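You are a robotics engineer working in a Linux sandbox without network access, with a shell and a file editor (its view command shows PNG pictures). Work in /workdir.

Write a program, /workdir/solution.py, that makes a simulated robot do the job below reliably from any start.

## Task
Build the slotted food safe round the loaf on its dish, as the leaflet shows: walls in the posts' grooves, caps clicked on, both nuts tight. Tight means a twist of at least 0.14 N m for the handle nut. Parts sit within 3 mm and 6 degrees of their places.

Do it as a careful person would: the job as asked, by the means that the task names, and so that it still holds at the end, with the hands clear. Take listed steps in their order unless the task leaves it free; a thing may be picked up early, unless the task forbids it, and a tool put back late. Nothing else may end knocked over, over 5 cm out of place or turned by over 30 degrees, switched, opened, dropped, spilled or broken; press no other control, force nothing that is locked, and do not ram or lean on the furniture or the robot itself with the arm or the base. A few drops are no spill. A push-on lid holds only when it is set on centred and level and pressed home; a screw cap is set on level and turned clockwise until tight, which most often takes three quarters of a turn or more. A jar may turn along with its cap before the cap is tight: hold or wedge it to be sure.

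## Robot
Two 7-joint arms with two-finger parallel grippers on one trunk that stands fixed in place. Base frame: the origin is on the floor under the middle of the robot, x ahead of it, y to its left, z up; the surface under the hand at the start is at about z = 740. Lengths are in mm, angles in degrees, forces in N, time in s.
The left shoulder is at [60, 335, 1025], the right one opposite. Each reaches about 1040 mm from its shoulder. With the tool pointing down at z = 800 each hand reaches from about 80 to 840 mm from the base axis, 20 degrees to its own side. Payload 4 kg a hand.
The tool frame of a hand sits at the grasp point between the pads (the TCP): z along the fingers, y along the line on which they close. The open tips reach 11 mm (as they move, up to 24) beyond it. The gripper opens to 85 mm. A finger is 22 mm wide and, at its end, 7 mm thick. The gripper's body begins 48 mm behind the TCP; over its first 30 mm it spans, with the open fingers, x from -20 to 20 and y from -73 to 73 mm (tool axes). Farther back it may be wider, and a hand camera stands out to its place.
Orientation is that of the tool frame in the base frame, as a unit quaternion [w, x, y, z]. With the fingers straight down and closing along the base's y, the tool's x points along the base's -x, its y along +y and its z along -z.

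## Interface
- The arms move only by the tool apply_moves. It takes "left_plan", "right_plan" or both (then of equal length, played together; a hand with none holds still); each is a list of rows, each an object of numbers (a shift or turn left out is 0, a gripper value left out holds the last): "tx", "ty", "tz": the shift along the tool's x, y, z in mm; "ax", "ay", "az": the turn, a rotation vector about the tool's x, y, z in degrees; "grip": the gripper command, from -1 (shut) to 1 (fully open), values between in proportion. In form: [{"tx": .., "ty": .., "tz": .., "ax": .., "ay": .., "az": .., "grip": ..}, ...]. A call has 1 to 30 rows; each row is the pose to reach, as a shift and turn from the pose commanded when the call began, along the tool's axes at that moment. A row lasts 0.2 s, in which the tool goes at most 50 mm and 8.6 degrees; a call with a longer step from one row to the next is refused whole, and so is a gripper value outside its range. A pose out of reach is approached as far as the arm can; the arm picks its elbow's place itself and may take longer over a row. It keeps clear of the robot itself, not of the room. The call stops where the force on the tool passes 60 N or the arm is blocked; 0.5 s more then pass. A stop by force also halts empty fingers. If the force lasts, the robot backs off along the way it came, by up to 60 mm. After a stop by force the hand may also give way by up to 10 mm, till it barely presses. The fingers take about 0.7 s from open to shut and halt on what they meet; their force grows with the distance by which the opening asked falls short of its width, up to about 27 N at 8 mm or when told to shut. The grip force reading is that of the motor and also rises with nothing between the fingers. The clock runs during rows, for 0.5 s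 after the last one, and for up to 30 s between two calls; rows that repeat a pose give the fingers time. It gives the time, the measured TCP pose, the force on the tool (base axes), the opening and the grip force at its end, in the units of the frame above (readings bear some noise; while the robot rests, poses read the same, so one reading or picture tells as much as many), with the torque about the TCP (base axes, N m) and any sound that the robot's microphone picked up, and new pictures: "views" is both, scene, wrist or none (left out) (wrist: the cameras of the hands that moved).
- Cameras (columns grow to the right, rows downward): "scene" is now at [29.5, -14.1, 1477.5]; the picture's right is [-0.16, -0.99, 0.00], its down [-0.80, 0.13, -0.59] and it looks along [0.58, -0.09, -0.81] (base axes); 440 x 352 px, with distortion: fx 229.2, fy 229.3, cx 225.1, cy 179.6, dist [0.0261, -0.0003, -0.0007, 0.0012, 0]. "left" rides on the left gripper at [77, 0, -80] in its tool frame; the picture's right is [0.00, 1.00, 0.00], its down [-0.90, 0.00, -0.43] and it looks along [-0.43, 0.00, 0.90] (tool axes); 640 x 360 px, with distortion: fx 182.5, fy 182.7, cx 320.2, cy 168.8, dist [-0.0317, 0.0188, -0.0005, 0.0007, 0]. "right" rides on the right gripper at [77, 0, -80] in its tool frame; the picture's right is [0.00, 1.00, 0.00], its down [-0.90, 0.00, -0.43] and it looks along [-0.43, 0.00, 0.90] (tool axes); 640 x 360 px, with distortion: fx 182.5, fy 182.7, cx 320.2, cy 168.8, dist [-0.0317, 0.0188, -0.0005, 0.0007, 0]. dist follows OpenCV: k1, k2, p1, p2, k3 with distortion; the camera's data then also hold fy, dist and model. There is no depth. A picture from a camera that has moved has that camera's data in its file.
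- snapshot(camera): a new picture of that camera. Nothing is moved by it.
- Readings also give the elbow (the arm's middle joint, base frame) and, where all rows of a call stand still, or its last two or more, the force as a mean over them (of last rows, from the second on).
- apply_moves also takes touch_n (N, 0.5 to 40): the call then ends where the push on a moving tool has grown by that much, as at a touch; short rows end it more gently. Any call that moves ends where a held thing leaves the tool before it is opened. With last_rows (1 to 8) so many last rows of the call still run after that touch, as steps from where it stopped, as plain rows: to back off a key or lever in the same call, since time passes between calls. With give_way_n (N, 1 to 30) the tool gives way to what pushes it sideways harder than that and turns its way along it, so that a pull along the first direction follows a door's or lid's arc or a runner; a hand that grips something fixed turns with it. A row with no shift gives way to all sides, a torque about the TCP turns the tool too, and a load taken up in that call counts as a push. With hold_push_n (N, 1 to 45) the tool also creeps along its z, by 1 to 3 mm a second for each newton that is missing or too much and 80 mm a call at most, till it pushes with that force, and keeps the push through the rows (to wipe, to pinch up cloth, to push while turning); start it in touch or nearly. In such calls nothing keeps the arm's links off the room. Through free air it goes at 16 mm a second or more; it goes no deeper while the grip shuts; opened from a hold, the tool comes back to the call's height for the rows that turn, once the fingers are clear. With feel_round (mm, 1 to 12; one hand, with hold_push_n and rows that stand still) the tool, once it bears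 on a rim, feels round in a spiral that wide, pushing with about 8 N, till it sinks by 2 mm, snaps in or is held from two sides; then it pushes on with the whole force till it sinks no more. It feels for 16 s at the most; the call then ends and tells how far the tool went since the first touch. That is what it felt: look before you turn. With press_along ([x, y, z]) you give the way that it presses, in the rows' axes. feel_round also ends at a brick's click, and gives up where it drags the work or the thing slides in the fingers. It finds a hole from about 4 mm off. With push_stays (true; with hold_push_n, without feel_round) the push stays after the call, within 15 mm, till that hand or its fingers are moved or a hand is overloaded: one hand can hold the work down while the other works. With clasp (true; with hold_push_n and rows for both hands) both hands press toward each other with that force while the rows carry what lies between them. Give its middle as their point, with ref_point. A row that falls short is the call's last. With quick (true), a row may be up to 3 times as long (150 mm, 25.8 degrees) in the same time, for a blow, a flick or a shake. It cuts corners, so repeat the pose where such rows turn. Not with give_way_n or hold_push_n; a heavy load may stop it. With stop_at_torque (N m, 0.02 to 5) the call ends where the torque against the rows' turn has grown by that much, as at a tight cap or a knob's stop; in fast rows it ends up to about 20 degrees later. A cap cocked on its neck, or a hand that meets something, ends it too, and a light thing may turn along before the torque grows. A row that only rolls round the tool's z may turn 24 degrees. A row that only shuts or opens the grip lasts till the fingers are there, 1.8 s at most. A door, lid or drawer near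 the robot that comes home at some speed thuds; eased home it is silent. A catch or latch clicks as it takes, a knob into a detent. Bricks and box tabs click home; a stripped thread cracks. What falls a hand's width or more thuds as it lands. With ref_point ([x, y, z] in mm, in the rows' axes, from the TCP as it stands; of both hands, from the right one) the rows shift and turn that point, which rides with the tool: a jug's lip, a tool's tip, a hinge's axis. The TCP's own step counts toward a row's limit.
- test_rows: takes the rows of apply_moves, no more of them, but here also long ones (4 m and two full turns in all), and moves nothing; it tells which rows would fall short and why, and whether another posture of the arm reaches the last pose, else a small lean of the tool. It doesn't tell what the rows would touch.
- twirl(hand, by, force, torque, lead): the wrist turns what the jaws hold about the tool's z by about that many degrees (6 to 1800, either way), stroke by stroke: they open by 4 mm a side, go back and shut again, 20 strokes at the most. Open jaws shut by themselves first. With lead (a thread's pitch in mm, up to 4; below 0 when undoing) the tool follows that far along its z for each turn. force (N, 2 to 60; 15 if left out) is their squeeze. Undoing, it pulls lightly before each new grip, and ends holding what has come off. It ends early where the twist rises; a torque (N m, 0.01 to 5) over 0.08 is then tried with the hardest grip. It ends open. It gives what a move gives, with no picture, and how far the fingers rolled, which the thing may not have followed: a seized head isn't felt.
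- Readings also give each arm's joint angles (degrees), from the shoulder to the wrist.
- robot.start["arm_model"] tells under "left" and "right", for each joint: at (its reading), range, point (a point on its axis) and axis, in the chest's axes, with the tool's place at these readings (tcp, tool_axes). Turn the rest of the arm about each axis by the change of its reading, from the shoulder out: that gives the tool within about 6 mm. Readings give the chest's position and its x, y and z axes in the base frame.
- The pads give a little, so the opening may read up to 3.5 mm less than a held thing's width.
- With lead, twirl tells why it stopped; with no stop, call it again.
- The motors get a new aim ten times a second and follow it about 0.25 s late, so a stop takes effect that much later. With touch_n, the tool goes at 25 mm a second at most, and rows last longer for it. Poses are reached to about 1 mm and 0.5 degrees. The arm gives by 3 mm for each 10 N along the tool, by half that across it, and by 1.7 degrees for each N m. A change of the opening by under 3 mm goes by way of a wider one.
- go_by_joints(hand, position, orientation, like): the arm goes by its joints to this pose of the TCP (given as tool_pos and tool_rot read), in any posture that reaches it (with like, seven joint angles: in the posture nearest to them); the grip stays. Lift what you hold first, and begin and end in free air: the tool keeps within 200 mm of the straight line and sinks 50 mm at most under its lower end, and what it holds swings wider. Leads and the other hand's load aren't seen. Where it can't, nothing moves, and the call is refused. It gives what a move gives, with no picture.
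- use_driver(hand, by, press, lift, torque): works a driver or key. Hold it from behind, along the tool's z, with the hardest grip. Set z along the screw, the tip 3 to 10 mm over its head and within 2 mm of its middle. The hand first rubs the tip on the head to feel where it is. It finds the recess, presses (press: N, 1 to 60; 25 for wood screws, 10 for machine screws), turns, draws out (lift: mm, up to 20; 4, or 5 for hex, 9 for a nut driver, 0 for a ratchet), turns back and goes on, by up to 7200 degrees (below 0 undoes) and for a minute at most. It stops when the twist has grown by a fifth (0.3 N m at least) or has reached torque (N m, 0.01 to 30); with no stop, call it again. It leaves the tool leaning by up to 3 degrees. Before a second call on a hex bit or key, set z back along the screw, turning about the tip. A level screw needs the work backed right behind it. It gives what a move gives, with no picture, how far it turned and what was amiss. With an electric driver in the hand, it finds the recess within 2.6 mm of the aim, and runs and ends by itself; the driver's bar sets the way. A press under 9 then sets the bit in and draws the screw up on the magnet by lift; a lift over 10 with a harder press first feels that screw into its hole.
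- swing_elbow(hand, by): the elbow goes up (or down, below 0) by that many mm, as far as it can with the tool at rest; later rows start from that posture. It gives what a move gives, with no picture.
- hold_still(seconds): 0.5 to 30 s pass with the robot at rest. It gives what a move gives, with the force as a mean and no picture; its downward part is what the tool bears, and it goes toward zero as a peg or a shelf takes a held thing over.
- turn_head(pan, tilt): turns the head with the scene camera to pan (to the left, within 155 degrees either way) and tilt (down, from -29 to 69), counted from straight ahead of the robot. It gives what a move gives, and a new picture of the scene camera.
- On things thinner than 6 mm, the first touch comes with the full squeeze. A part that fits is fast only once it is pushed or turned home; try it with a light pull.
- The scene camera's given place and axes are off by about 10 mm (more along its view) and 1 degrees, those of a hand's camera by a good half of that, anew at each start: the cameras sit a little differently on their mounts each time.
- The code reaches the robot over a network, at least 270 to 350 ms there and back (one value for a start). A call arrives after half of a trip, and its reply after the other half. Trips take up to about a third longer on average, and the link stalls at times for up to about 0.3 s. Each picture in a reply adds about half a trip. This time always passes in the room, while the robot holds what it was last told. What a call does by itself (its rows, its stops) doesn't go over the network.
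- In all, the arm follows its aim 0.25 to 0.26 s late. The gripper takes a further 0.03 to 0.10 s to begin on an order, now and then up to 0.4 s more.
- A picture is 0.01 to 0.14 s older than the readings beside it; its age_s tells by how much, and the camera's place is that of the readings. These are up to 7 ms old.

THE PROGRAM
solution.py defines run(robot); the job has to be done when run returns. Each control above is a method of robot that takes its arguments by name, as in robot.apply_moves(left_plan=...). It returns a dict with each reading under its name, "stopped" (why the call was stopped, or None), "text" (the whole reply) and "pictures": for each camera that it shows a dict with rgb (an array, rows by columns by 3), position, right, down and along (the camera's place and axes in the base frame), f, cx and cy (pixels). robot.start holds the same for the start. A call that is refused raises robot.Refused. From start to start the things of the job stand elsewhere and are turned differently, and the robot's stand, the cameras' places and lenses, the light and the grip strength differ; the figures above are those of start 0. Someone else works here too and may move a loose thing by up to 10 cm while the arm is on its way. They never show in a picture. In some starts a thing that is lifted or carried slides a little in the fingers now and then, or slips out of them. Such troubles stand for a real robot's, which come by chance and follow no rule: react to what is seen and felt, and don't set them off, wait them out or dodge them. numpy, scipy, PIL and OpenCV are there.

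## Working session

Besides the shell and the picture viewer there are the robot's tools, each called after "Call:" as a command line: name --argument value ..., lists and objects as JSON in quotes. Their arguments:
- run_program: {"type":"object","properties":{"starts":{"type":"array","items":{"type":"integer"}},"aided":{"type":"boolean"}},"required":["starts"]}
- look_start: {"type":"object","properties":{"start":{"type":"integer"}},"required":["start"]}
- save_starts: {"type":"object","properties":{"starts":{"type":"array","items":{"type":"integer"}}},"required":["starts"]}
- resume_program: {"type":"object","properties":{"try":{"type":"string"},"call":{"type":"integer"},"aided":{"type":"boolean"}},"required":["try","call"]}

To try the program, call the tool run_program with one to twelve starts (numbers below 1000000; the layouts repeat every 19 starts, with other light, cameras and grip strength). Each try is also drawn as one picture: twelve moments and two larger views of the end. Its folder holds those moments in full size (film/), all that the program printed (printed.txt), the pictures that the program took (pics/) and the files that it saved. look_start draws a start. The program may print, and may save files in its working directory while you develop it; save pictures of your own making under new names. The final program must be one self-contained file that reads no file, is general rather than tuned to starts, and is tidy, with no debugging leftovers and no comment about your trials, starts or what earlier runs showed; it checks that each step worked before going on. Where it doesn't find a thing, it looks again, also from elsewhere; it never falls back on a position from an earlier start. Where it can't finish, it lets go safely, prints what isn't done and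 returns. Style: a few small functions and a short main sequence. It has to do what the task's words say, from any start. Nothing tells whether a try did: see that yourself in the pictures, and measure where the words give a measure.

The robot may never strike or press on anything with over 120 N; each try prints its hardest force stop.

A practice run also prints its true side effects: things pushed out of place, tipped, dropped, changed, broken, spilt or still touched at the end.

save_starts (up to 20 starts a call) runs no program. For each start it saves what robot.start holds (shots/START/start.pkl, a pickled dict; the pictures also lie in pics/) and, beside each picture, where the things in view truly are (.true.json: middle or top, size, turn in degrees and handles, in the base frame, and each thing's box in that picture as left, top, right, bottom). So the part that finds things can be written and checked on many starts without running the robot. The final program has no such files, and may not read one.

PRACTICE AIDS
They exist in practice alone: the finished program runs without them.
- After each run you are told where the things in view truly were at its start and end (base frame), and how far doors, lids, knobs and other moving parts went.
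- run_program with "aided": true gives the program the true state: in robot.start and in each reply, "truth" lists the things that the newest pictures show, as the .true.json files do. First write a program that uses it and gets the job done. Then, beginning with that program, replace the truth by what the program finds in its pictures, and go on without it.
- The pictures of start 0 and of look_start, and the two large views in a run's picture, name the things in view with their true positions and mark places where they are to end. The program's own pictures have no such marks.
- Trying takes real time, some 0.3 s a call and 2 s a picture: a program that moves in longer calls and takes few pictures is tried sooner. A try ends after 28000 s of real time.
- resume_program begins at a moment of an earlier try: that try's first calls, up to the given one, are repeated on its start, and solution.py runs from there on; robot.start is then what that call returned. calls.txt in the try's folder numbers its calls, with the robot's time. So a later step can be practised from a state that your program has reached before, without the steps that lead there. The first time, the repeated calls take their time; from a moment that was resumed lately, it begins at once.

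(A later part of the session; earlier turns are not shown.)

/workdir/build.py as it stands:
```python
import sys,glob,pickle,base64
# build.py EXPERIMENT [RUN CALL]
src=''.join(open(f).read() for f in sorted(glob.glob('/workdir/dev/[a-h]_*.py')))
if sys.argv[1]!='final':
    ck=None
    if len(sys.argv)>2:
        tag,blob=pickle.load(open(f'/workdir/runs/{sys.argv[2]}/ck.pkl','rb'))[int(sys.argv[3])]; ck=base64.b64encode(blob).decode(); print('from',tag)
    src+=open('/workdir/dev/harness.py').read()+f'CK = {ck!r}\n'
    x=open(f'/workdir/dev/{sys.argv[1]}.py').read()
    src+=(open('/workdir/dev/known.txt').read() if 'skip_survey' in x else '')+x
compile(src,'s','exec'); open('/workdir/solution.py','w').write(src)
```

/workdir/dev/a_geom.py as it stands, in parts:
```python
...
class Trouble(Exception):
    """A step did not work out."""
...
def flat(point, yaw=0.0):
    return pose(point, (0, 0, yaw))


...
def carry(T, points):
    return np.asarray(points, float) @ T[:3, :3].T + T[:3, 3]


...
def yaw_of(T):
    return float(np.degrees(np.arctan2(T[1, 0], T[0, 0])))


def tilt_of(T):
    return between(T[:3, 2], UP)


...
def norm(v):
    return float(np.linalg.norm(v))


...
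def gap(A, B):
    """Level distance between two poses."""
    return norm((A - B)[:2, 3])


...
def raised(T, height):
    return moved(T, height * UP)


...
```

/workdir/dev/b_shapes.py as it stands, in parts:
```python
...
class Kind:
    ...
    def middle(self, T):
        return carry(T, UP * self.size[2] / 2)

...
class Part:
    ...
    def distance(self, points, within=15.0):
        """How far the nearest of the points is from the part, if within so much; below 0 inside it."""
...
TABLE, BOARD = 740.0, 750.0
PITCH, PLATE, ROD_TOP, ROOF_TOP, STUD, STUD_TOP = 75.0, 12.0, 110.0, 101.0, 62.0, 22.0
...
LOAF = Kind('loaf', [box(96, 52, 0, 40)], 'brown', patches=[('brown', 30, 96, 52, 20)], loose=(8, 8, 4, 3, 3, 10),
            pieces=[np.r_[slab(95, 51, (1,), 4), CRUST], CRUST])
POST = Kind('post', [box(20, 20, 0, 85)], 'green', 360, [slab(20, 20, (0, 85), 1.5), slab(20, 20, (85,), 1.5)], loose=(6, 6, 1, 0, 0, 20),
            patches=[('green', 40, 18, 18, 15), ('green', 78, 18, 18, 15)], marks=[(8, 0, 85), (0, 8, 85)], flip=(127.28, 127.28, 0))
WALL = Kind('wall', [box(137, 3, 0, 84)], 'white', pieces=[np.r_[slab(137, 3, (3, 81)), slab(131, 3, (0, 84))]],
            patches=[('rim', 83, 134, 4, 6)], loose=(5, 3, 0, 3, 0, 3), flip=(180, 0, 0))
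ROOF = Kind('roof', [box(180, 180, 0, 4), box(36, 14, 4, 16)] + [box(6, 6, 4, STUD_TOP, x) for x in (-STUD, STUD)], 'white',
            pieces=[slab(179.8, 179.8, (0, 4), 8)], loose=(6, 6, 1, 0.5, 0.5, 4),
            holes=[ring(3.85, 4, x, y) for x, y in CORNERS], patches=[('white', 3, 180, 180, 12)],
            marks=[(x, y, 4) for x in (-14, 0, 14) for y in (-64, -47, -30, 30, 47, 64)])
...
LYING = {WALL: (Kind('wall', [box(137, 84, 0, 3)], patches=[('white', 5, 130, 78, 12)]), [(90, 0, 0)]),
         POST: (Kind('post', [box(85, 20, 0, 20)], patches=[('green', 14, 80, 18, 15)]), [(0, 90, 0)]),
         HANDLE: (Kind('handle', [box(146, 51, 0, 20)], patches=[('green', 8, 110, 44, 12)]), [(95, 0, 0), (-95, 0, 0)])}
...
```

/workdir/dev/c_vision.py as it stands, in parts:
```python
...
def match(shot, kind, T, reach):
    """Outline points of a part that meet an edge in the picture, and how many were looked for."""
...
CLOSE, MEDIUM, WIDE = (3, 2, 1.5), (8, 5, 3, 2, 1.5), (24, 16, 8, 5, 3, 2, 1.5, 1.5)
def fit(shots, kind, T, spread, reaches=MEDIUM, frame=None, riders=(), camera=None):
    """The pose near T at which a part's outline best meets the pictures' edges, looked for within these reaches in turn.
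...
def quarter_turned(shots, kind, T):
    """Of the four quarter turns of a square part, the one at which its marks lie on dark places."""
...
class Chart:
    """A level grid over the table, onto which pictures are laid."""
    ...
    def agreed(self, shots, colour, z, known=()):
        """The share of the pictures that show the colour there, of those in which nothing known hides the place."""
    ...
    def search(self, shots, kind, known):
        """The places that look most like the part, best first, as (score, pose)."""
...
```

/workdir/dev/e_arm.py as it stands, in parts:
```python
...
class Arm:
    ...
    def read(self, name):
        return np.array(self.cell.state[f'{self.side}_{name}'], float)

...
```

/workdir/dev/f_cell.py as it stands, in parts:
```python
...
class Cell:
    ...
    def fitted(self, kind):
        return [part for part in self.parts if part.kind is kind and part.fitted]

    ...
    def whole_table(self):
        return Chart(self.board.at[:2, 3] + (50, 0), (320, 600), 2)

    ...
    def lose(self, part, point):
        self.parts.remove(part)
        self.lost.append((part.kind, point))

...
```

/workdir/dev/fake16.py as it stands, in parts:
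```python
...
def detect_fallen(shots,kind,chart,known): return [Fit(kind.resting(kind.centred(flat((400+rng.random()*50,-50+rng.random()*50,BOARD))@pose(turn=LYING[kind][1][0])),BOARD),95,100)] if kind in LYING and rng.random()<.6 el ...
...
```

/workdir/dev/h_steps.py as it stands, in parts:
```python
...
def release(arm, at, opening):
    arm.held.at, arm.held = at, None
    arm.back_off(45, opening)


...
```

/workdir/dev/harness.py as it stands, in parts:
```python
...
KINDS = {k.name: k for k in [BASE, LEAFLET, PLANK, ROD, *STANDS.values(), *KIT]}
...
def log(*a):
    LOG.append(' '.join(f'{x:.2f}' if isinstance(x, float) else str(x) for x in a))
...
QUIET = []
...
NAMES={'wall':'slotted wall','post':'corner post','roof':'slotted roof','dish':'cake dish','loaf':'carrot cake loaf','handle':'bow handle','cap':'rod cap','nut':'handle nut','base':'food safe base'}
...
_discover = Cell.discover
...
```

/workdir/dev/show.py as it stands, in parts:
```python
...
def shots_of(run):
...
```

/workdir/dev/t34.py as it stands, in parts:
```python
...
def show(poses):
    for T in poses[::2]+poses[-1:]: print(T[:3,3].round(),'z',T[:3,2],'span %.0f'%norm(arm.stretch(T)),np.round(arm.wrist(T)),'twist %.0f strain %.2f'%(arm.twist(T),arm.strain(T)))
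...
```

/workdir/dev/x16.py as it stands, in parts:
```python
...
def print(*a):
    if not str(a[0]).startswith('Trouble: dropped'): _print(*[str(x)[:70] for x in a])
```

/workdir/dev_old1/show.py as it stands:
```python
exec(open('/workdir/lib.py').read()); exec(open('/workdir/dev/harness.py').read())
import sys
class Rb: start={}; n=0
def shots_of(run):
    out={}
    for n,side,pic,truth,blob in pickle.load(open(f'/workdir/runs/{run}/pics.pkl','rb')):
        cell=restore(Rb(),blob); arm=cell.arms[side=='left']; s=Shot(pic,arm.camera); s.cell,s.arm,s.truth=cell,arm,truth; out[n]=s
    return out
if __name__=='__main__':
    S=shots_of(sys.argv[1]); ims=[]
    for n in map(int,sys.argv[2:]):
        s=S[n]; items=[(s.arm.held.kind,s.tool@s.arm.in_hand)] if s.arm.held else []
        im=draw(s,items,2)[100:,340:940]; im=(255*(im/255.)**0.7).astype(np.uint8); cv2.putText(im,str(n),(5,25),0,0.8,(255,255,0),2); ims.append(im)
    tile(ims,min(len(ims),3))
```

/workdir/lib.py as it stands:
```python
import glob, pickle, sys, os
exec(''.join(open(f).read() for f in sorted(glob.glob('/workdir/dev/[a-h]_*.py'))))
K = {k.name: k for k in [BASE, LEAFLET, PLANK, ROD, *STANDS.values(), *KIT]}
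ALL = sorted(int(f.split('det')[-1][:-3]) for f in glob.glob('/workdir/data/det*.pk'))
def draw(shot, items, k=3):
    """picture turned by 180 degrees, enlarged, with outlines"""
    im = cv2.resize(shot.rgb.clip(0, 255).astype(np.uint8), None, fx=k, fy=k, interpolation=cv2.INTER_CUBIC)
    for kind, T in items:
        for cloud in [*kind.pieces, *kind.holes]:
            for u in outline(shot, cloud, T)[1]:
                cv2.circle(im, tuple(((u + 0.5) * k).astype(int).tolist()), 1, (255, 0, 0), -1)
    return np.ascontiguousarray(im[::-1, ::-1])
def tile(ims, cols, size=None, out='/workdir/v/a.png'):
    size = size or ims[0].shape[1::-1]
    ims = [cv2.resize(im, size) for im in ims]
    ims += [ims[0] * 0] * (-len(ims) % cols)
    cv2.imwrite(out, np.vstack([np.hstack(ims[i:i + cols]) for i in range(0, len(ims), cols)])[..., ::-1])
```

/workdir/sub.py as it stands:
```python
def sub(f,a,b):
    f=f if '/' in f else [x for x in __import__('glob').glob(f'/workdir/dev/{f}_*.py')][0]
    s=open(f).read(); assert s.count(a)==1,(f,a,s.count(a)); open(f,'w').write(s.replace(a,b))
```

```bash
cd /workdir && cat dev/e_arm.py
```

```text
# ---------------------------------------------------------------- the arms

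UPPER, FORE, WRIST, FAR, NEAR = 420.8, 314.3, 309.0, 722.0, 265.0
HIGH = 1030.0


@cache
def hand_points(opening):
    """Points on the skin of the hand, its camera and the wrist, in the tool frame."""
    return np.vstack([block(low, high, 8 if high[2] > -15 else 13) for low, high in hand(opening).boxes]
                     + [block((50, -25, -110), (105, 25, -62), 13)] + [ring(46, -z, corners=12) for z in range(75, 360, 25)])


def line(a, b, step=45.0, turn=8.0):
    """Poses from a to b, one a row."""
    rest = turn_of(inv(a) @ b)
    rows = int(max(1, np.ceil(norm(b[:3, 3] - a[:3, 3]) / step), np.ceil(norm(rest) / turn)))
    return [moved(a @ pose(turn=rest * f), (b - a)[:3, 3] * f) for f in np.arange(1, rows + 1) / rows]


def thinned(poses, step, turn):
    """As few of the poses as keep each row within these limits."""
    kept = poses[:1]
    for T, after in zip(poses[1:], poses[2:]):
        ahead = as_row(inv(kept[-1]) @ after)
        if norm(ahead[:3]) > step or norm(ahead[3:]) > turn:
            kept.append(T)
    return kept + poses[-1:]


class Arm:
    def __init__(self, cell, side):
        start = cell.robot.start
        self.cell, self.side, self.sign = cell, side, 1 if side == 'left' else -1
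        self.shoulder = np.add(start['chest position'], start['arm_model'][side]['point'][1])
        self.home = pointing_down((330, 600 * self.sign, HIGH), 100 * self.sign)
        self.camera, self.bias = Camera(), np.zeros(3)
        self.aim = self.tool        # the pose last commanded, which the tool misses anew with each move
        self.held, self.in_hand, self.width, self.clicked = None, None, 0.0, False

    def read(self, name):
        return np.array(self.cell.state[f'{self.side}_{name}'], float)

    @property
    def tool(self):
        T = pose(self.read('tool_pos') + self.bias)
        T[:3, :3] = Rotation.from_quat(np.roll(self.read('tool_rot'), -1)).as_matrix()
        return T

    @property
    def opening(self):
        return float(self.read('opening'))

    @property
    def parked(self):
        return gap(self.tool, self.home) < 30

    def stretch(self, T):
        """From the shoulder to the wrist."""
        return T[..., :3, 3] - WRIST * T[..., :3, 2] - self.shoulder

    def wrist(self, T):
        """With the elbow up: how far the wrist is swivelled and bent, and its roll, which cannot pass 0."""
        v, y, z = self.stretch(T), T[..., :3, 1], T[..., :3, 2]
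        span, side = np.linalg.norm(v, axis=-1, keepdims=True), np.cross(UP, v)
        side /= np.linalg.norm(side, axis=-1, keepdims=True)
        dip = np.arccos(np.clip((FORE ** 2 + span ** 2 - UPPER ** 2) / (2 * FORE * span), -1, 1))
        forearm = v * np.cos(dip) + np.cross(side, v) * np.sin(dip)
        axis = np.cross(forearm, z)
        return between(axis, side), between(forearm, z), np.degrees(np.arctan2((np.cross(y, axis) * z).sum(-1), (axis * y).sum(-1))) % 360

    def twist(self, T):
        """The tool's yaw, counted so that it runs without a jump over the range of the last joint."""
        v = self.stretch(T)
        return np.degrees(np.arctan2(v[..., 1], v[..., 0])) + self.wrist(T)[2]

    def strain(self, T):
        """0 for an easy pose, 1 at the limit of what the arm can do."""
        span, (swivel, bend, roll) = np.linalg.norm(self.stretch(T), axis=-1), self.wrist(T)
        return np.maximum(0, 1 + np.max([(span - FAR) / 70, (NEAR - span) / 50, (swivel - 85) / 30, (bend - 110) / 10, (25 - bend) / 20,
                                         (abs(roll - 180) - 158) / 25], 0))

    def within_reach(self, T):
        """The pose, shifted level toward or away from the shoulder as far as the arm's span and the wrist's bend ask for."""
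        v = self.stretch(T)
        low, high = np.sqrt(np.maximum(np.square([NEAR, FAR]) - v[2] ** 2, 0))
        for span in np.arange(np.clip(norm(v[:2]), low, high), low - 1, -10):
            shifted = moved(T, np.r_[v[:2] * (span / norm(v[:2]) - 1), 0])
            if self.wrist(shifted)[1] < 113:
                break
        return shifted

    def rows(self, steps, opening=None, **options):
        """One call, with its rows given as steps in the tool frame, and an opening for all or for each. Tells whether it was stopped."""
        rows = np.array([as_row(T) for T in steps])
        table = rows if opening is None else np.c_[rows, np.clip(np.broadcast_to(opening, len(rows)) / 42.6 - 1, -1, 1)]
        plan = [dict(zip(('tx', 'ty', 'tz', 'ax', 'ay', 'az', 'grip'), row)) for row in table.tolist()]
        self.cell.state = self.cell.robot.apply_moves(**{f'{self.side}_plan': plan}, **options)
        short = self.reckon(rows, 'hold_push_n' in options)
        self.clicked = 'snap' in str(self.cell.state.get('heard')) or self.clicked
        if self.held and (self.opening < max(self.width - 2.5, 1) or 'left the tool' in str(self.cell.state['stopped'])):
            part, self.held = self.held, None
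            self.cell.lose(part, self.tool[:3, 3])
            raise Trouble(f'the {part.kind.name} slipped out of the fingers')
        return bool(self.cell.state['stopped']) or short

    def reckon(self, rows, pushed):
        """Works out which pose is commanded after a call. Tells whether the arm fell short."""
        way = np.linspace(np.r_[np.zeros((1, 6)), rows[:-1]], rows, 50).reshape(-1, 6)
        misses = np.linalg.norm(way - as_row(inv(self.aim) @ self.tool), axis=1)
        last = misses.argmin() if self.cell.state['stopped'] and not pushed else -1
        self.aim = self.aim @ pose(way[last, :3], way[last, 3:])
        if pushed:
            self.aim = moved(self.aim, (self.tool - self.aim)[:3, 3])
        elif misses[last] > 9 or 'now the measured one' in str(self.cell.state['stopped']):
            self.aim = self.tool
        return misses[last] > 9 and not pushed

    def jaws(self, opening):
        self.rows([np.eye(4)], opening)

    def follow(self, poses, opening=None, **options):
        """Goes through poses of the base frame. Tells whether it was stopped."""
        while poses:
            steps = list(itertools.takewhile(lambda T: norm(turn_of(T)) < 165, inv(self.aim) @ np.array(poses[:30])))
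            lead = line(np.eye(4), steps[0], 49)[:-1]
            steps = (lead + steps)[:30]
            poses = poses[len(steps) - len(lead):]
            if self.rows(steps, opening, **options):
                return True
        return False

    def go(self, goal, step=20.0, opening=None, **options):
        """Goes straight to the goal. Tells whether it was stopped."""
        return self.follow(line(self.aim, goal, step), opening, **options)

    def back_off(self, distance, opening):
        """Opens the fingers and draws them away."""
        self.follow([self.aim] + line(self.aim, withdrawn(self.aim, distance), 15), opening)

    def look(self):
        shot = Shot(self.cell.robot.snapshot(camera=self.side)['pictures'][self.side], self.camera)
        shift = 0.2 * (shot.tool - self.tool)[:3, 3]
        self.bias, self.aim = self.bias + shift, moved(self.aim, shift)
        if self.held:
            self.held.at = shot.tool @ self.in_hand
        shot.things = [Part(part.kind, part.at, part.fitted) for part in self.cell.parts] + [Part(hand(round(self.opening)), shot.tool)]
        return shot

    def skin(self, opening):
        """Points on the hand and on what it holds, in the tool frame."""
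        points = hand_points(round(opening))
        return np.r_[points, carry(self.in_hand, self.held.kind.skin)] if self.held else points

    def sweep(self, a, b):
        """Poses from a to b, on which the tool keeps toward the upright and the wrist does not roll past its stop."""
        f = np.linspace(0, 1, 120)[:, None]
        z = a[:3, 2] + (b - a)[:3, 2] * f - UP * 2 * f * (1 - f) * norm((b - a)[:3, 2])
        y = np.cross(z, (1, 0, 0))
        y, z = (v / np.linalg.norm(v, axis=1, keepdims=True) for v in (y, z))
        poses = np.tile(np.eye(4), (len(f), 1, 1))
        poses[:, :3] = np.stack([np.cross(y, z), y, z, a[:3, 3] + (b - a)[:3, 3] * f], -1)
        rolls = self.wrist(poses)[2] - np.linspace(self.wrist(a)[2], self.wrist(b)[2], len(f))
        return [T @ pose(turn=(0, 0, roll)) for T, roll in zip(poses, rolls)]

    def route(self, goal, opening, turn):
        """Up, across and down to the goal, as low as leaves room all the way across."""
        start, skin, best = self.aim, self.skin(max(opening or 0, self.opening)), None
        sweep = self.sweep(start, goal)
        checks, rows = thinned(sweep, 15, 8), thinned(sweep, 42, turn - 0.5)
        ends = min(self.cell.room([T], skin) for T in (start, goal))

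        def aloft(poses):
            lifted = [raised(T, height - T[2, 3]) for T in poses]
            return [T if np.allclose(T, start) or np.allclose(T, goal) else self.within_reach(T) for T in lifted]

        for height in max(start[2, 3], goal[2, 3]) + np.arange(0, 300, 20):
            across = aloft(checks)
            a, b = across[0], across[-1]
            room = min(self.cell.room(across, skin), self.cell.room(line(start, a, 15) + line(b, goal, 15), skin) + 30 - ends)
            if best is None or room > best[0] + 1:
                best = room, [start] + aloft(rows) + [b, goal, goal]
            if room >= 25:
                break
        return [T for a, b in zip(best[1], best[1][1:]) for T in line(a, b, 48, turn)]

    def is_at(self, goal, within):
        return norm(as_row(inv(self.tool) @ goal)) < within

    def proceed(self, goal, opening=None):
        """Goes by the route, an empty hand turning faster. Tells whether it got there."""
        return not self.follow(self.route(goal, opening, 8 if self.held else 15), opening, quick=not self.held) and self.is_at(goal, 8)

    def travel(self, goal, opening=None):
        self.cell.other(self).park()
        if self.is_at(goal, 4) and abs(self.opening - (opening or self.opening)) < 2:
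            return
        if not self.proceed(goal, opening) and (self.cell.state['stopped'] or not self.unwind(goal).proceed(goal, opening)):
            raise Trouble(f'the {self.side} hand did not get through: {self.cell.state["stopped"]}')

    def lookouts(self, hover, opening):
        """Upright poses at about that place to look down from: the most alike first, then others well apart in their twist."""
        poses = []
        for turn in range(0, 360, 20):
            T = self.within_reach(pointing_down(hover[:3, 3], yaw_of(hover) + turn))
            while self.wrist(T)[1] < 26 or self.cell.room([T], hand_points(round(opening))) < 15:
                T = self.within_reach(raised(T, 15))
            poses.append(T)
        aim = 0.9 * self.twist(hover) + 0.1 * self.twist(self.tool)
        chosen, limit = [], max(1, self.strain(np.array(poses)).min()) + 0.01
        for T in sorted(poses, key=lambda T: abs(self.twist(T) - aim)):
            if self.strain(T) < limit and all(abs(self.twist(T) - self.twist(other)) > 70 for other in chosen):
                chosen.append(T)
        return chosen

    def look_from(self, T, opening):
        self.travel(T, opening)
        return self.look()

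    def park(self):
        """Goes out of the other arm's way, also with the elbow, which swings inward once the shoulder has flipped."""
        if not self.parked and (not self.proceed(self.home) or self.read('joint angles')[1] < 0):
            self.unwind(self.home)

    def by_joints(self, goal, like):
        """Goes to the goal by the joints, in the posture nearest to those angles, if it can."""
        with contextlib.suppress(self.cell.robot.Refused):
            self.cell.state = self.cell.robot.go_by_joints(hand=self.side, position=(goal[:3, 3] - self.bias).tolist(), like=like,
                                                           orientation=np.roll(Rotation.from_matrix(goal[:3, :3]).as_quat(), 1).tolist())
            self.aim = goal

    def settle(self):
        """In free air, before fine work: makes sure that the reckoning has not drifted."""
        if norm(as_row(inv(self.aim) @ self.tool) * (1, 1, 1, 3, 3, 3)) > 1.8:
            self.by_joints(self.aim, self.read('joint angles').tolist())

    def unwind(self, goal):
        """Rises, and goes by the joints to high above the goal, into the posture with the elbow up."""
        height = HIGH + (self.held.kind.size[2] if self.held else 0)
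        if self.aim[2, 3] < height - 30:
            self.go(self.within_reach(raised(self.aim, height - self.aim[2, 3])), 45)
        over = self.within_reach(raised(goal, max(height - goal[2, 3], 0)))
        bearing = np.degrees(np.arctan2(*self.stretch(over)[1::-1]))
        self.by_joints(over, [-self.sign * bearing, 15, -10, 90, 0, 70, self.sign * (180 - self.wrist(over)[2])])
        return self
```

```bash
cd /workdir && mkdir -p dev_old6 && cp dev/[a-h]_*.py dev_old6/ && cat > dev/t60.py <<'EOF'
# offline: redo every DISCOVER of some runs.  t60.py KINDS RUN...
exec(open('/workdir/dev/show.py').read().split("if __name__")[0])
QUIET.append(1)
kinds=sys.argv[1].split(',')
def events(run):
    looks=[]
    for l in open(f'/workdir/runs/{run}/log.txt'):
        m=re.match(r'#(\d+) look',l)
        if m: looks.append(int(m[1]))
        m=re.match(r'DISCOVER (\w+) (\d+) cpu \d+ (.*)',l)
        if m: yield m[1],looks[-int(m[2]):],m[3]
if __name__=='__main__':
  for run in sys.argv[2:]:
    ev=[e for e in events(run) if e[0] in kinds]
    if not ev: continue
    S=shots_of(run); seen=set()
    for name,ns,was in ev:
        shots=[S[n] for n in ns]; cell=shots[-1].cell; kind=K[name]
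        for s in shots: s.camera=cell.arms[s.arm.side=='left'].camera
        truth={}
        for s in shots:
            for t in s.truth or []:
                if t['name']==NAMES[name] and not any(p.kind is kind and norm(kind.middle(p.at)-t['centre'])<12 for p in cell.parts): truth[tuple(np.round(t['centre'],-1))]=t
        key=(name,len(ns),tuple(sorted(truth)))
        if key in seen: continue
        seen.add(key)
        point=[p for w,p in cell.lost if w is kind][-1]
        t0=time.process_time()
        r=_discover(cell,kind,shots,*((Chart(point,(300,300),2),0.4 if kind is LOAF else 0.6) if len(ns)<=3 else (cell.whole_table(),0.35 if kind is LOAF else 0.45)))
        p=cell.parts[-1]
        tr=[(np.round(t['centre']).astype(int).tolist(),t['tilt'],round(t['yaw'])) for t in truth.values()]
        ok=r and any(norm(kind.middle(p.at)-t['centre'])<6 for t in truth.values())
        print(run[-3:],name,ns[-1],len(ns),'OK  ' if ok else 'BAD ' if r else 'none',(kind.middle(p.at).round().astype(int).tolist(),round(tilt_of(p.at)),round(yaw_of(p.at))) if r else '','| true',tr,f'{time.process_time()-t0:.0f}s',flush=True)
EOF
export OMP_NUM_THREADS=1
(python3 dev/t60.py post,wall,roof 043_start{143,144,147,148,152,153} > /tmp/a1.txt 2>&1 &  python3 dev/t60.py post,wall,roof 043_start{154,156,159,160,161,169} > /tmp/a2.txt 2>&1; wait); cat /tmp/a1.txt /tmp/a2.txt
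```

```text
143 post 376 3 OK   ([374, -121, 760], 90, 42) | true [([374, -121, 760], 90, 49)] 7s
143 post 396 3 none  | true [([336, -143, 793], 2, 10)] 5s
143 post 422 15 BAD  ([600, -22, 750], 90, -161) | true [([336, -143, 793], 2, 10)] 12s
143 post 462 3 OK   ([336, -144, 793], 0, 103) | true [([381, 111, 792], 180, -120), ([336, -144, 792], 0, 26)] 7s
143 post 513 3 OK   ([382, 111, 792], 0, 150) | true [([381, 111, 792], 180, -120)] 6s
143 wall 557 3 OK   ([497, 115, 760], 90, 88) | true [([497, 116, 758], 90, -92)] 4s
143 wall 597 3 OK   ([412, 199, 768], 91, 87) | true [([412, 199, 766], 91, -93)] 4s
143 wall 648 3 BAD  ([380, -191, 755], 77, 155) | true [([537, -91, 803], 90, 0)] 6s
143 wall 734 3 OK   ([453, 160, 752], 90, 178) | true [([453, 160, 751], 90, 178), ([581, -89, 781], 90, -1)] 5s
144 post 217 3 BAD  ([478, -147, 751], 90, 96) | true [([583, -4, 804], 0, -163)] 4s
144 post 256 3 BAD  ([574, 226, 765], 73, -175) | true [([602, 8, 889], 5, 178), ([584, -4, 804], 0, -164)] 7s
147 post 232 3 none  | true [([448, -94, 773], 85, -101)] 7s
147 post 257 15 BAD  ([421, -94, 733], 15, 83) | true [([448, -94, 773], 85, -101)] 13s
148 post 276 3 OK   ([276, 28, 760], 90, -103) | true [([276, 28, 760], 90, 106)] 7s
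148 post 298 3 OK   ([581, 90, 792], 0, 150) | true [([581, 90, 792], 0, 150)] 7s
152 post 163 3 OK   ([462, -71, 759], 88, 171) | true [([463, -70, 760], 90, 29)] 7s
152 post 204 3 none  | true [([587, -340, 764], 90, 105)] 4s
152 post 229 15 none  | true [([587, -340, 764], 90, 105)] 7s
152 post 252 3 OK   ([602, 54, 793], 0, 0) | true [([602, 54, 792], 0, -90), ([587, -340, 764], 90, 105)] 7s
153 post 189 3 BAD  ([568, -149, 752], 92, 115) | true [([459, -120, 772], 90, 37)] 4s
154 post 204 3 BAD  ([504, -194, 774], 81, 168) | true [([505, -194, 767], 98, 29)] 7s
154 post 243 3 OK   ([493, 90, 792], 0, 59) | true [([493, 90, 792], 0, 59)] 6s
154 wall 285 3 none  | true [([501, 151, 776], 52, -82)] 4s
154 wall 310 15 BAD  ([455, 269, 792], 4, 90) | true [([501, 151, 776], 52, -82)] 8s
154 wall 350 3 BAD  ([451, 114, 762], 77, 11) | true [([430, 81, 761], 90, -79), ([501, 151, 776], 52, -82)] 4s
154 wall 439 15 none  | true [([430, 81, 761], 90, -79), ([501, 151, 776], 52, -82)] 8s
154 roof 619 3 OK   ([584, -236, 788], 13, 148) | true [([585, -236, 787], 13, -123)] 7s
156 post 176 3 OK   ([320, 108, 761], 90, 35) | true [([320, 108, 760], 90, -153)] 6s
156 post 216 3 OK   ([293, -198, 792], 0, -61) | true [([292, -199, 792], 0, -60)] 6s
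156 wall 256 3 OK   ([408, 128, 762], 85, 158) | true [([407, 128, 762], 95, -23)] 4s
156 wall 297 3 OK   ([362, 167, 757], 84, 46) | true [([361, 166, 756], 85, -134)] 4s
156 wall 431 3 BAD  ([678, 54, 747], 30, 84) | true [([475, -94, 882], 174, -180)] 6s
156 wall 513 3 none  | true [([476, -111, 875], 148, -178), ([479, -97, 871], 166, 180), ([435, -165, 764], 98, -163)] 6s
156 wall 539 15 OK   ([435, -164, 764], 82, -163) | true [([476, -111, 875], 148, -178), ([479, -97, 871], 166, 180), ([435, -165, 764], 98, -163)] 12s
156 wall 595 3 BAD  ([207, -210, 741], 48, 82) | true [([464, -178, 767], 74, 89)] 4s
156 roof 689 3 none  | true [([493, -206, 763], 1, -92)] 4s
156 roof 714 15 OK   ([493, -205, 761], 0, 88) | true [([493, -206, 763], 1, -92)] 11s
159 post 172 3 OK   ([311, -2, 761], 91, 96) | true [([310, -2, 760], 90, -83)] 8s
159 post 206 3 OK   ([574, 225, 760], 90, -31) | true [([574, 225, 760], 90, -30)] 7s
159 post 225 3 OK   ([513, 127, 792], 0, -29) | true [([512, 128, 792], 0, -30)] 7s
159 wall 265 3 OK   ([361, 62, 755], 90, 39) | true [([360, 63, 751], 90, -141)] 4s
159 wall 303 3 none  | true [([375, 116, 762], 87, -79)] 4s
159 wall 329 15 BAD  ([377, 155, 721], 74, 25) | true [([375, 116, 762], 87, -79)] 9s
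159 wall 474 3 BAD  ([368, 205, 748], 42, 164) | true [([456, -62, 807], 90, -179), ([387, 177, 767], 75, -54)] 8s
159 wall 540 3 BAD  ([415, 173, 721], 89, 48) | true [([456, -62, 807], 90, -179), ([381, 177, 765], 73, -41)] 7s
159 roof 593 3 OK   ([484, -248, 768], 4, 90) | true [([484, -247, 767], 4, -90)] 8s
160 post 212 3 BAD  ([618, 59, 750], 90, -126) | true [([495, -28, 804], 0, 134)] 6s
161 post 182 3 none  | true [([547, 5, 804], 0, 180)] 4s
161 post 208 15 BAD  ([549, 6, 796], 0, -72) | true [([547, 5, 804], 0, 180)] 11s
161 wall 389 3 OK   ([444, 120, 755], 88, 47) | true [([444, 121, 755], 88, -133)] 4s
161 wall 429 3 OK   ([498, 139, 759], 93, 99) | true [([498, 140, 755], 92, -81)] 4s
161 wall 482 3 OK   ([495, -64, 809], 90, 95) | true [([494, -65, 807], 90, -85)] 6s
161 roof 584 3 OK   ([480, -246, 768], 4, 11) | true [([480, -247, 767], 4, 101)] 6s
169 post 194 3 OK   ([377, -93, 776], 67, 87) | true [([377, -93, 775], 68, -2)] 8s
169 post 230 3 OK   ([563, 222, 793], 0, 150) | true [([563, 221, 792], 0, 61)] 7s
169 wall 270 3 OK   ([504, 97, 761], 81, 164) | true [([504, 97, 760], 82, 164)] 6s
169 roof 504 3 OK   ([542, -192, 768], 4, 174) | true [([542, -192, 767], 4, -96)] 4s
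```

```bash
cd /workdir && cat > dev/t61.py <<'EOF'
exec(open('/workdir/dev/show.py').read().split("if __name__")[0])
ims=[]; C={}
for a in sys.argv[1:]:
    r,n=a.split('/'); S=C.get(r) or C.setdefault(r,shots_of('043_start'+r)); s=S[int(n)]
    im=draw(s,[],1); im=cv2.resize(im[:,80:560],None,fx=1.3,fy=1.3); cv2.putText(im,a,(5,25),0,0.8,(255,255,0),2); ims.append(im)
tile(ims,3)
EOF
python3 dev/t61.py 147/232 153/189 160/212 154/285 154/350 159/303 156/595 156/689 152/204
```

```text
(no output)
```

View /workdir/v/a.png

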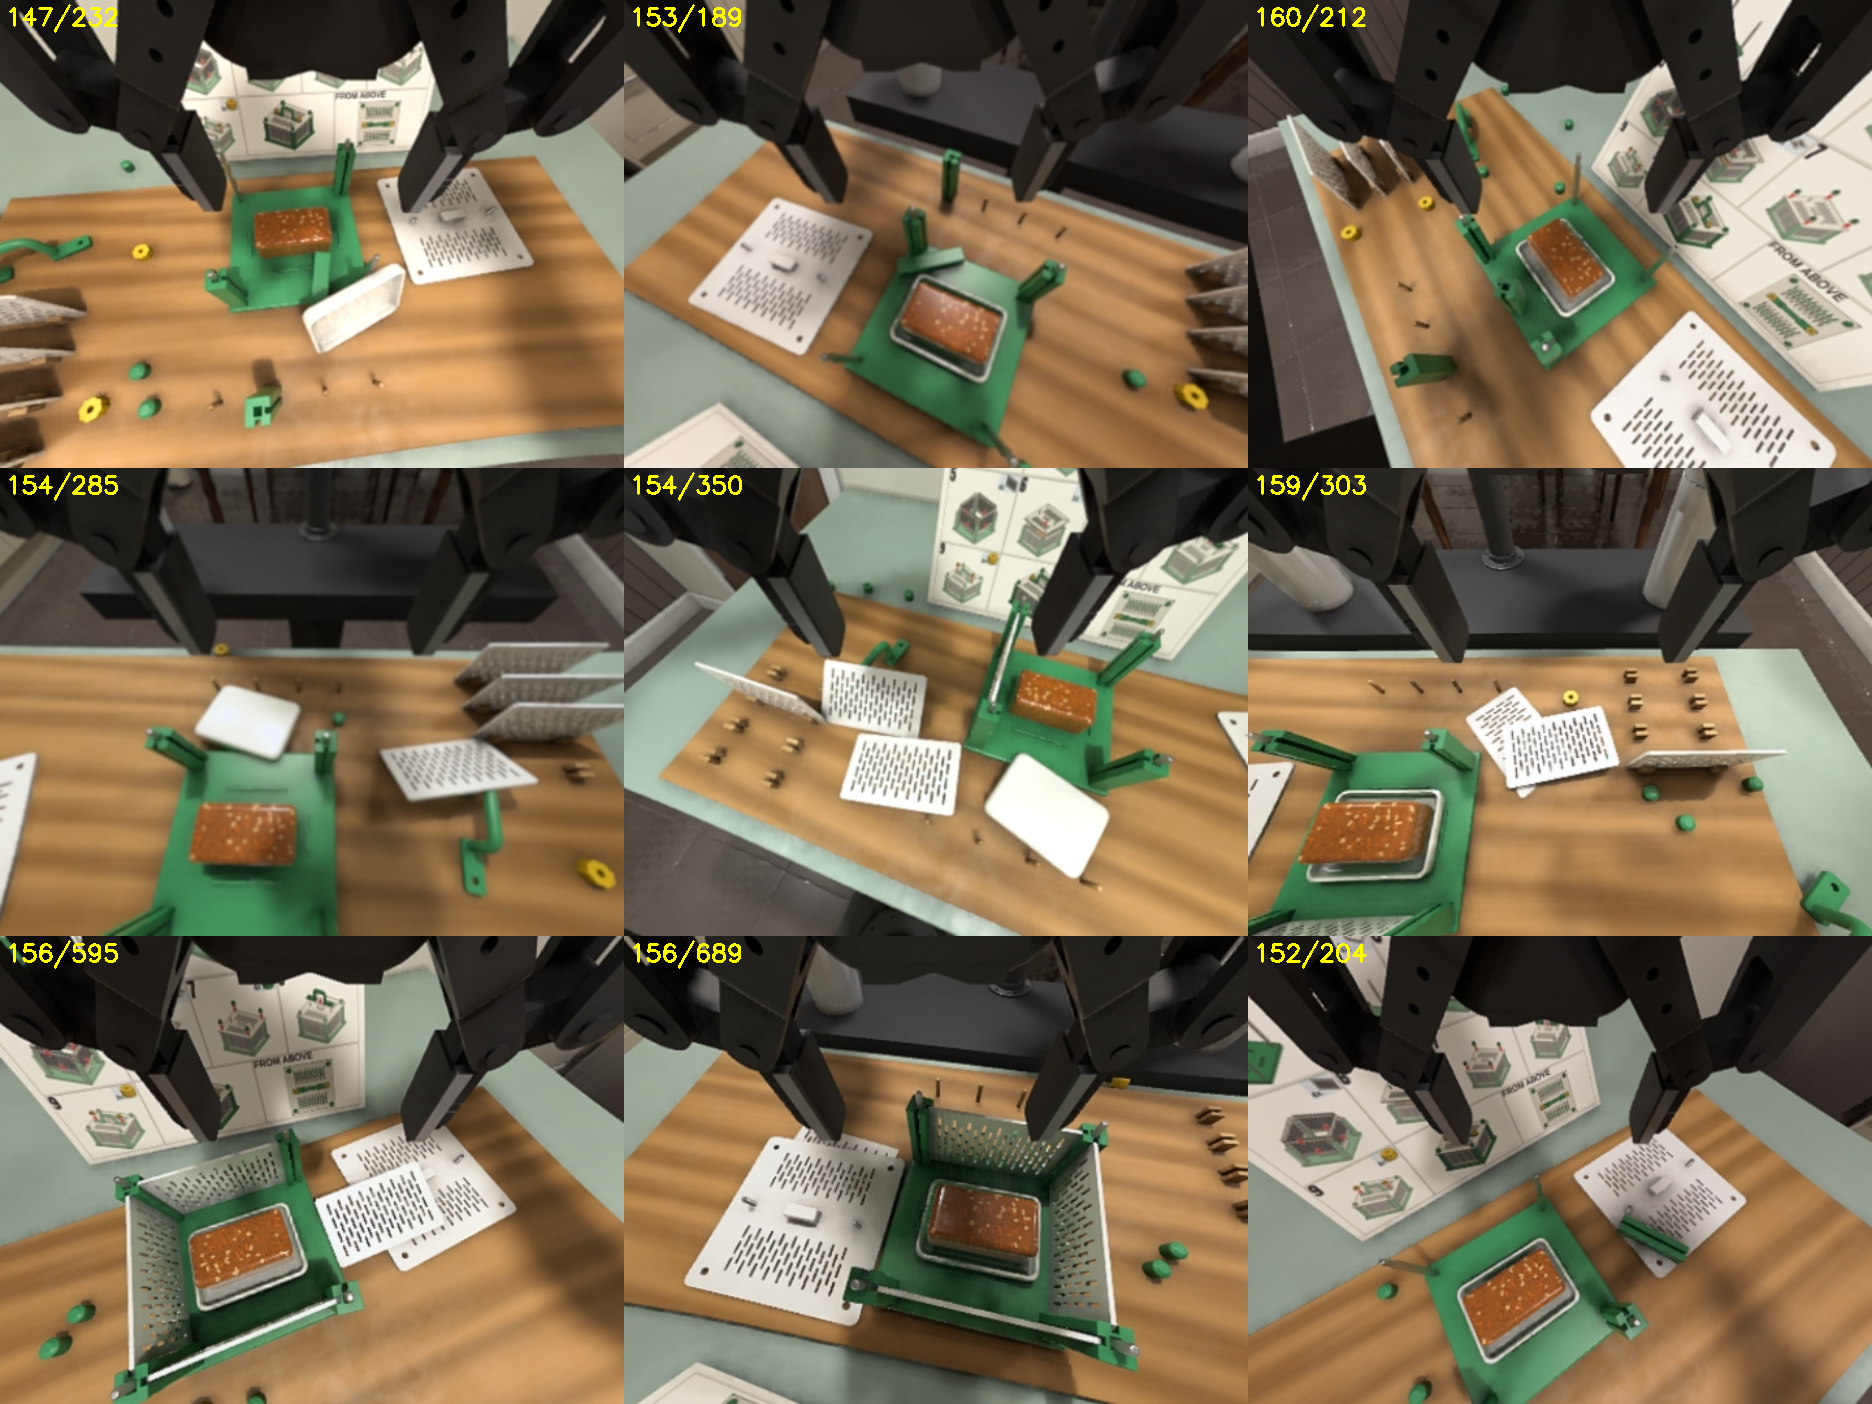

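```bash
cd /workdir && cat > /tmp/e1.py <<'EOF'
from sub import sub
# wall that slid in the fingers
sub('h', """    enough = entry - 10 if kind is POST else min(entry / 2, 7)      # once on its rod, a post slides home by itself
""", """    enough = {POST: entry - 10, WALL: 15}.get(kind, min(entry / 2, 7))     # these two slide home by themselves once they are well in
""")
sub('h', """    release(arm, raised(at, max(height - 1, 0)), move.grip.gape)
""", """    release(arm, at if stand and height < 15 else raised(at, max(height - 1, 0)), move.grip.gape)
""")
# quarter turn of a fallen roof
sub('c', """def best_views(""", """def marked(shots, kind, found):
    return replace(found, at=quarter_turned(shots, kind, found.at)) if kind.marks else found


def best_views(""")
sub('c', """        found = fit(views, kind, T @ start, kind.loose)
        found.at = quarter_turned(views, kind, found.at) if kind.marks else found.at
""", """        found = marked(views, kind, fit(views, kind, T @ start, kind.loose))
""")
sub('c', """            yield fit(views, kind, start, (15,) * 6, WIDE, flat(kind.middle(start)))""",
"""            yield marked(views, kind, fit(views, kind, start, (15,) * 6, WIDE, flat(kind.middle(start))))""")
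sub('f', """        safe = Chart(self.base[:2, 3], (85, 85), 2, BOARD + (ROOF_TOP if self.fitted(ROOF) else 50))
""", """        safe = Chart(self.base[:2, 3], (85, 85), 2, BOARD + (ROOF_TOP if self.fitted(ROOF) else PLATE if kind is POST else 50))
        hiding = [part for part in self.parts if part.kind.colour == kind.colour or part.top > BOARD + 30]
""")
sub('f', """            solid = [part for part in self.parts if part.fitted or part in alike]
            return sum(gap(T, other) < 12 for other in missed) < 3 and min(part.distance(carry(T, kind.skin)) for part in solid) > -4
""", """            solid = [self.board] + [part for part in self.parts if part.fitted or part in alike]
            skin = np.vstack([carry(raised(T, height), kind.skin) for height in (0, 4, 8)])
            return sum(gap(T, other) < 12 for other in missed) < 3 and skin[:, 2].min() > TABLE - 6 and min(part.distance(skin) for part in solid) > -4
""")
sub('f', "((chart, self.parts), (safe, alike))", "((chart, hiding), (safe, alike))")
sub('f', "for level in (TABLE, BOARD, BOARD + ROOF_TOP)]", "for level in (TABLE, BOARD, BOARD + PLATE, BOARD + ROOF_TOP)]")
EOF
PYTHONPATH=/workdir python3 /tmp/e1.py && cat > dev/t62.py <<'EOF'
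# candidates of one discover event: t62.py START KIND LASTSHOT
import sys; A=sys.argv[1:]; sys.argv=['', A[1]]; __name__='x'
exec(open('/workdir/dev/t60.py').read())
for a in A[2:]:
    r,n=a.split('/'); run=A[0]+'_start'+r; S=shots_of(run)
    name,ns,was=[e for e in events(run) if e[1][-1]==int(n)][0]; kind=K[name]
    shots=[S[n] for n in ns]; cell=shots[-1].cell
    for s in shots: s.camera=cell.arms[s.arm.side=='left'].camera
    point=[p for w,p in cell.lost if w is kind][-1]
    print(a,'true',{tuple(np.round(t['centre']).tolist())+(t['tilt'],round(t['yaw'])) for s in shots for t in s.truth or [] if t['name']==NAMES[name] and not any(p.kind is kind and norm(kind.middle(p.at)-t['centre'])<12 for p in cell.parts)})
    hiding = [part for part in cell.parts if part.kind.colour == kind.colour or part.top > BOARD + 30]
    for lv in (0,25):
        chart=Chart(point,(300,300),2,BOARD+lv)
        print(' level',lv,[(round(sc,2),T[:2,3].round().tolist(),round(yaw_of(T))) for sc,T in itertools.islice(chart.search(shots,LYING.get(kind,(kind,))[0],hiding),4)])
    chart=Chart(point,(300,300),2)
    for f in sorted(detect_fallen(shots,kind,chart,hiding),key=lambda f:-f.met/(f.shown+40))[:4]: print('   ',round(f.share,2),f.shown,kind.middle(f.at).round(),round(tilt_of(f.at)),round(yaw_of(f.at)))
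EOF
export OMP_NUM_THREADS=1; (python3 dev/t62.py 043 wall 154/285 154/350 > /tmp/a1.txt 2>&1 & python3 dev/t62.py 043 wall 159/303 143/648 156/689 > /tmp/a2.txt 2>&1; wait); cat /tmp/a1.txt /tmp/a2.txt
```

```text
Traceback (most recent call last):
  File "/workdir/dev/t62.py", line 3, in <module>
    exec(open('/workdir/dev/t60.py').read())
    ~~~~^^^^^^^^^^^^^^^^^^^^^^^^^^^^^^^^^^^^
  File "<string>", line 2, in <module>
  File "<string>", line 1, in <module>
  File "<string>", line 2, in <module>
  File "<string>", line 1078, in <module>
AttributeError: 'NoneType' object has no attribute '__dict__'. Did you mean: '__dir__'?
Traceback (most recent call last):
  File "/workdir/dev/t62.py", line 3, in <module>
    exec(open('/workdir/dev/t60.py').read())
    ~~~~^^^^^^^^^^^^^^^^^^^^^^^^^^^^^^^^^^^^
  File "<string>", line 2, in <module>
  File "<string>", line 1, in <module>
  File "<string>", line 2, in <module>
  File "<string>", line 1078, in <module>
AttributeError: 'NoneType' object has no attribute '__dict__'. Did you mean: '__dir__'?
```

```bash
cd /workdir && sed -i "s/; __name__='x'//; s#exec(open('/workdir/dev/t60.py').read())#exec(open('/workdir/dev/t60.py').read().split(\"\\\\nif __name__==\")[0])#" dev/t62.py && head -4 dev/t62.py; export OMP_NUM_THREADS=1; (python3 dev/t62.py 043 wall 154/285 154/350 > /tmp/a1.txt 2>&1 & python3 dev/t62.py 043 wall 159/303 143/648 > /tmp/a2.txt 2>&1; wait); cat /tmp/a1.txt /tmp/a2.txt | tail -40
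```

```text
# candidates of one discover event: t62.py START KIND LASTSHOT
import sys; A=sys.argv[1:]; sys.argv=['', A[1]]
exec(open('/workdir/dev/t60.py').read().split("\nif __name__==")[0])
for a in A[2:]:
154/285 true {(501.0, 151.0, 776.0, 52, -82)}
 level 0 [(0.46, [520.0, 117.0], 178), (0.3, [282.0, -71.0], 79), (0.29, [494.0, 223.0], 20), (0.27, [280.0, 105.0], 102)]
 level 25 [(0.47, [502.0, 145.0], 99), (0.34, [300.0, -63.0], 88), (0.28, [302.0, 109.0], 93), (0.23, [300.0, -275.0], 85)]
    0.59 289 [514. 131. 703.] 84 -166
    0.5 427 [524. 126. 795.] 90 -172
    0.5 428 [524. 126. 795.] 90 -172
    0.5 428 [524. 126. 795.] 90 -172
154/350 true {(430.0, 81.0, 761.0, 90, -79), (501.0, 151.0, 776.0, 52, -82)}
 level 0 [(0.53, [425.0, 82.0], 102), (0.44, [501.0, 122.0], 9), (0.33, [267.0, 86.0], 91), (0.33, [267.0, -86.0], 91)]
 level 25 [(0.61, [431.0, 74.0], 102), (0.36, [505.0, 118.0], 15), (0.34, [293.0, -80.0], 79), (0.33, [287.0, 82.0], 91)]
    1.0 386 [430.  81. 763.] 90 101
    1.0 386 [430.  81. 763.] 90 101
    1.0 386 [430.  81. 763.] 90 101
    1.0 386 [430.  81. 763.] 90 101
159/303 true {(375.0, 116.0, 762.0, 87, -79)}
 level 0 [(0.49, [365.0, 151.0], 12), (0.22, [137.0, -17.0], 91), (0.2, [189.0, 293.0], 88), (0.16, [139.0, -171.0], 99)]
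 level 25 [(0.44, [381.0, 145.0], 9), (0.27, [119.0, 289.0], 137), (0.23, [191.0, 421.0], 91), (0.2, [161.0, -165.0], 140)]
    0.58 231 [359. 150. 724.] 103 -2
    0.58 232 [359. 150. 724.] 104 -2
    0.58 232 [359. 150. 724.] 103 -2
    0.58 232 [359. 150. 724.] 104 -2
143/648 true {(537.0, -91.0, 803.0, 90, 0)}
 level 0 [(0.62, [379.0, -201.0], 152), (0.39, [575.0, -85.0], 76), (0.21, [489.0, -77.0], 93), (0.15, [697.0, 213.0], 50)]
 level 25 [(0.61, [399.0, -191.0], 146), (0.34, [569.0, -101.0], 61), (0.17, [491.0, -71.0], 93), (0.15, [707.0, -351.0], 134)]
    0.63 223 [ 380. -191.  755.] 103 155
    0.62 251 [ 379. -188.  767.] 86 146
    0.63 222 [ 381. -192.  755.] 103 155
    0.62 224 [ 381. -192.  756.] 102 155
```

```bash
cd /workdir && cat > /tmp/e2.py <<'EOF'
from sub import sub
sub('c', """    def search(self, shots, kind, known):
        \"\"\"The places that look most like the part, best first, as (score, pose).\"\"\"
        layers = [self.agreed(shots, colour, self.level + z, known) for colour, z, *_ in kind.patches]""",
"""    def search(self, shots, kind, known, rise=0):
        \"\"\"The places that look most like the part, propped up by so much, best first, as (score, pose).\"\"\"
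        layers = [self.agreed(shots, colour, self.level + rise + z, known) for colour, z, *_ in kind.patches]""")
sub('c', """    for _, T in itertools.islice(chart.search(shots, look, known), 0 if kind.tumbles else 2):
""", """    for _, T in [] if kind.tumbles else [find for rise in (0, 25) for find in itertools.islice(chart.search(shots, look, known, rise), 2)]:
""")
sub('h', """    if not move.arm:
        raise Trouble(f'no hand gets at the {kind.name}')""", """    if not move.arm:
        cell.lose(move.part, move.part.at[:3, 3])
        raise Trouble(f'no hand gets at the {kind.name}')""")
EOF
PYTHONPATH=/workdir python3 /tmp/e2.py; export OMP_NUM_THREADS=1
(python3 dev/t60.py post,wall,roof 043_start{143,144,147,148,152,153,169,160} > /tmp/b1.txt 2>&1 &  python3 dev/t60.py post,wall,roof 043_start{154,156,159,161} > /tmp/b2.txt 2>&1; wait); cat /tmp/b1.txt /tmp/b2.txt | grep -E 'BAD|none|roof|Error' ; cat /tmp/b1.txt /tmp/b2.txt | grep -c OK
```

```text
143 post 396 3 none  | true [([336, -143, 793], 2, 10)] 13s
143 wall 648 3 BAD  ([379, -188, 767], 86, 146) | true [([537, -91, 803], 90, 0)] 12s
144 post 217 3 none  | true [([583, -4, 804], 0, -163)] 7s
144 post 256 3 none  | true [([602, 8, 889], 5, 178), ([584, -4, 804], 0, -164)] 14s
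147 post 232 3 none  | true [([448, -94, 773], 85, -101)] 13s
153 post 189 3 none  | true [([459, -120, 772], 90, 37)] 8s
169 roof 504 3 OK   ([542, -192, 768], 4, -96) | true [([542, -192, 767], 4, -96)] 7s
154 post 204 3 BAD  ([504, -194, 774], 81, -149) | true [([505, -194, 767], 98, 29)] 14s
154 roof 619 3 OK   ([584, -236, 788], 13, -123) | true [([585, -236, 787], 13, -123)] 16s
156 wall 431 3 none  | true [([475, -94, 882], 174, -180)] 11s
156 wall 513 3 none  | true [([476, -111, 875], 148, -178), ([479, -97, 871], 166, 180), ([435, -165, 764], 98, -163)] 12s
156 wall 595 3 none  | true [([464, -178, 767], 74, 89)] 7s
156 roof 689 3 OK   ([493, -206, 761], 0, -92) | true [([493, -206, 763], 1, -92)] 8s
156 roof 714 15 OK   ([493, -205, 761], 0, 88) | true [([493, -206, 763], 1, -92)] 21s
159 wall 303 3 none  | true [([375, 116, 762], 87, -79)] 8s
159 wall 329 15 BAD  ([720, -295, 800], 11, -13) | true [([375, 116, 762], 87, -79)] 16s
159 roof 593 3 OK   ([484, -248, 768], 4, 90) | true [([484, -247, 767], 4, -90)] 15s
161 post 208 15 none  | true [([547, 5, 804], 0, 180)] 22s
161 roof 584 3 OK   ([480, -246, 768], 4, 101) | true [([480, -247, 767], 4, 101)] 10s
44
```

```bash
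cd /workdir && cat > /tmp/e3.py <<'EOF'
from sub import sub
sub('f', "((chart, hiding), (safe, alike))", "((chart, hiding), (safe, hiding), (safe, alike))")
EOF
PYTHONPATH=/workdir python3 /tmp/e3.py; for r in runs/03[5-9]_* runs/04[0-2]_*; do f=$r/log.txt; [ -f $f ] && grep -B4 -E 'TROUBLE.*slipped' $f | grep -E 'left the tool|slipped' | cut -c1-90 | sed -e 's/  */ /g' -e "s#^#$(basename $r) #"; done | head -50
```

```text
039_start136 #85 t199 apply r 3 [522.8 -68.6 843.5] F [-0.2 0.3 -0.7] M [ 0. -0.01 0.04] op 48.30 
039_start136 !! TROUBLE in take the loaf slipped out of the fingers
040_start134 #318 t718 apply l 17 [581.3 70. 952.9] F [-1.5 -4.8 0.1] M [ 0.39 -0.17 0.07] op 0.00
040_start134 !! TROUBLE in put the nut slipped out of the fingers
041_start143 !! TROUBLE in take the handle slipped out of the fingers
042_start153 !! TROUBLE in take the wall slipped out of the fingers
042_start153 #215 t530 apply l 27 [515.7 29.3 979.5] F [-1. 0.1 0.4] M [ 0.04 -0.07 0.02] op 0.00
042_start153 !! TROUBLE in put the wall slipped out of the fingers
042_start157 #143 t347 apply r 19 [ 470.9 -243.4 976.1] F [ 0.3 0.1 -0.7] M [0.02 0.01 0. ] op 0.00
042_start157 !! TROUBLE in put the post slipped out of the fingers
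042_start157 #396 t951 apply l 24 [491.7 20.9 848.3] F [ 2.3 2.3 -2.6] M [-0.28 0.16 -0.04] op 0.20
042_start157 !! TROUBLE in set_down the nut slipped out of the fingers
042_start160 !! TROUBLE in take the wall slipped out of the fingers
042_start161 !! TROUBLE in take the wall slipped out of the fingers
042_start161 #216 t518 apply l 28 [404.1 131.8 981.8] F [ 0.4 -0.2 -0.3] M [ 0.01 -0.01 0. ] op 0.00
042_start161 !! TROUBLE in put the wall slipped out of the fingers
042_start173 !! TROUBLE in take the wall slipped out of the fingers
```

```bash
cd /workdir && export OMP_NUM_THREADS=1; python3 build.py final && (timeout 170 python3 dev/t60.py post 043_start{161,144} > /tmp/b1.txt 2>&1 & timeout 170 python3 dev/fake.py 3 > /tmp/b2.txt 2>&1; wait); cat /tmp/b1.txt; tail -5 /tmp/b2.txt | cut -c1-200; python3 -m pyflakes solution.py 2>&1 | head; awk 'length>165' solution.py | wc -l
```

```text
161 post 182 3 OK   ([547, 5, 804], 0, -179) | true [([547, 5, 804], 0, 180)] 11s
161 post 208 15 OK   ([547, 5, 804], 0, -178) | true [([547, 5, 804], 0, 180)] 30s
144 post 217 3 none  | true [([583, -4, 804], 0, -163)] 9s
144 post 256 3 none  | true [([602, 8, 889], 5, 178), ([584, -4, 804], 0, -164)] 16s
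The safe is built, and both nuts are tight.
t 809.0000000000001 calls 350 pics 80 cpu 23.176791668
python3.13: No module named pyflakes
0
```

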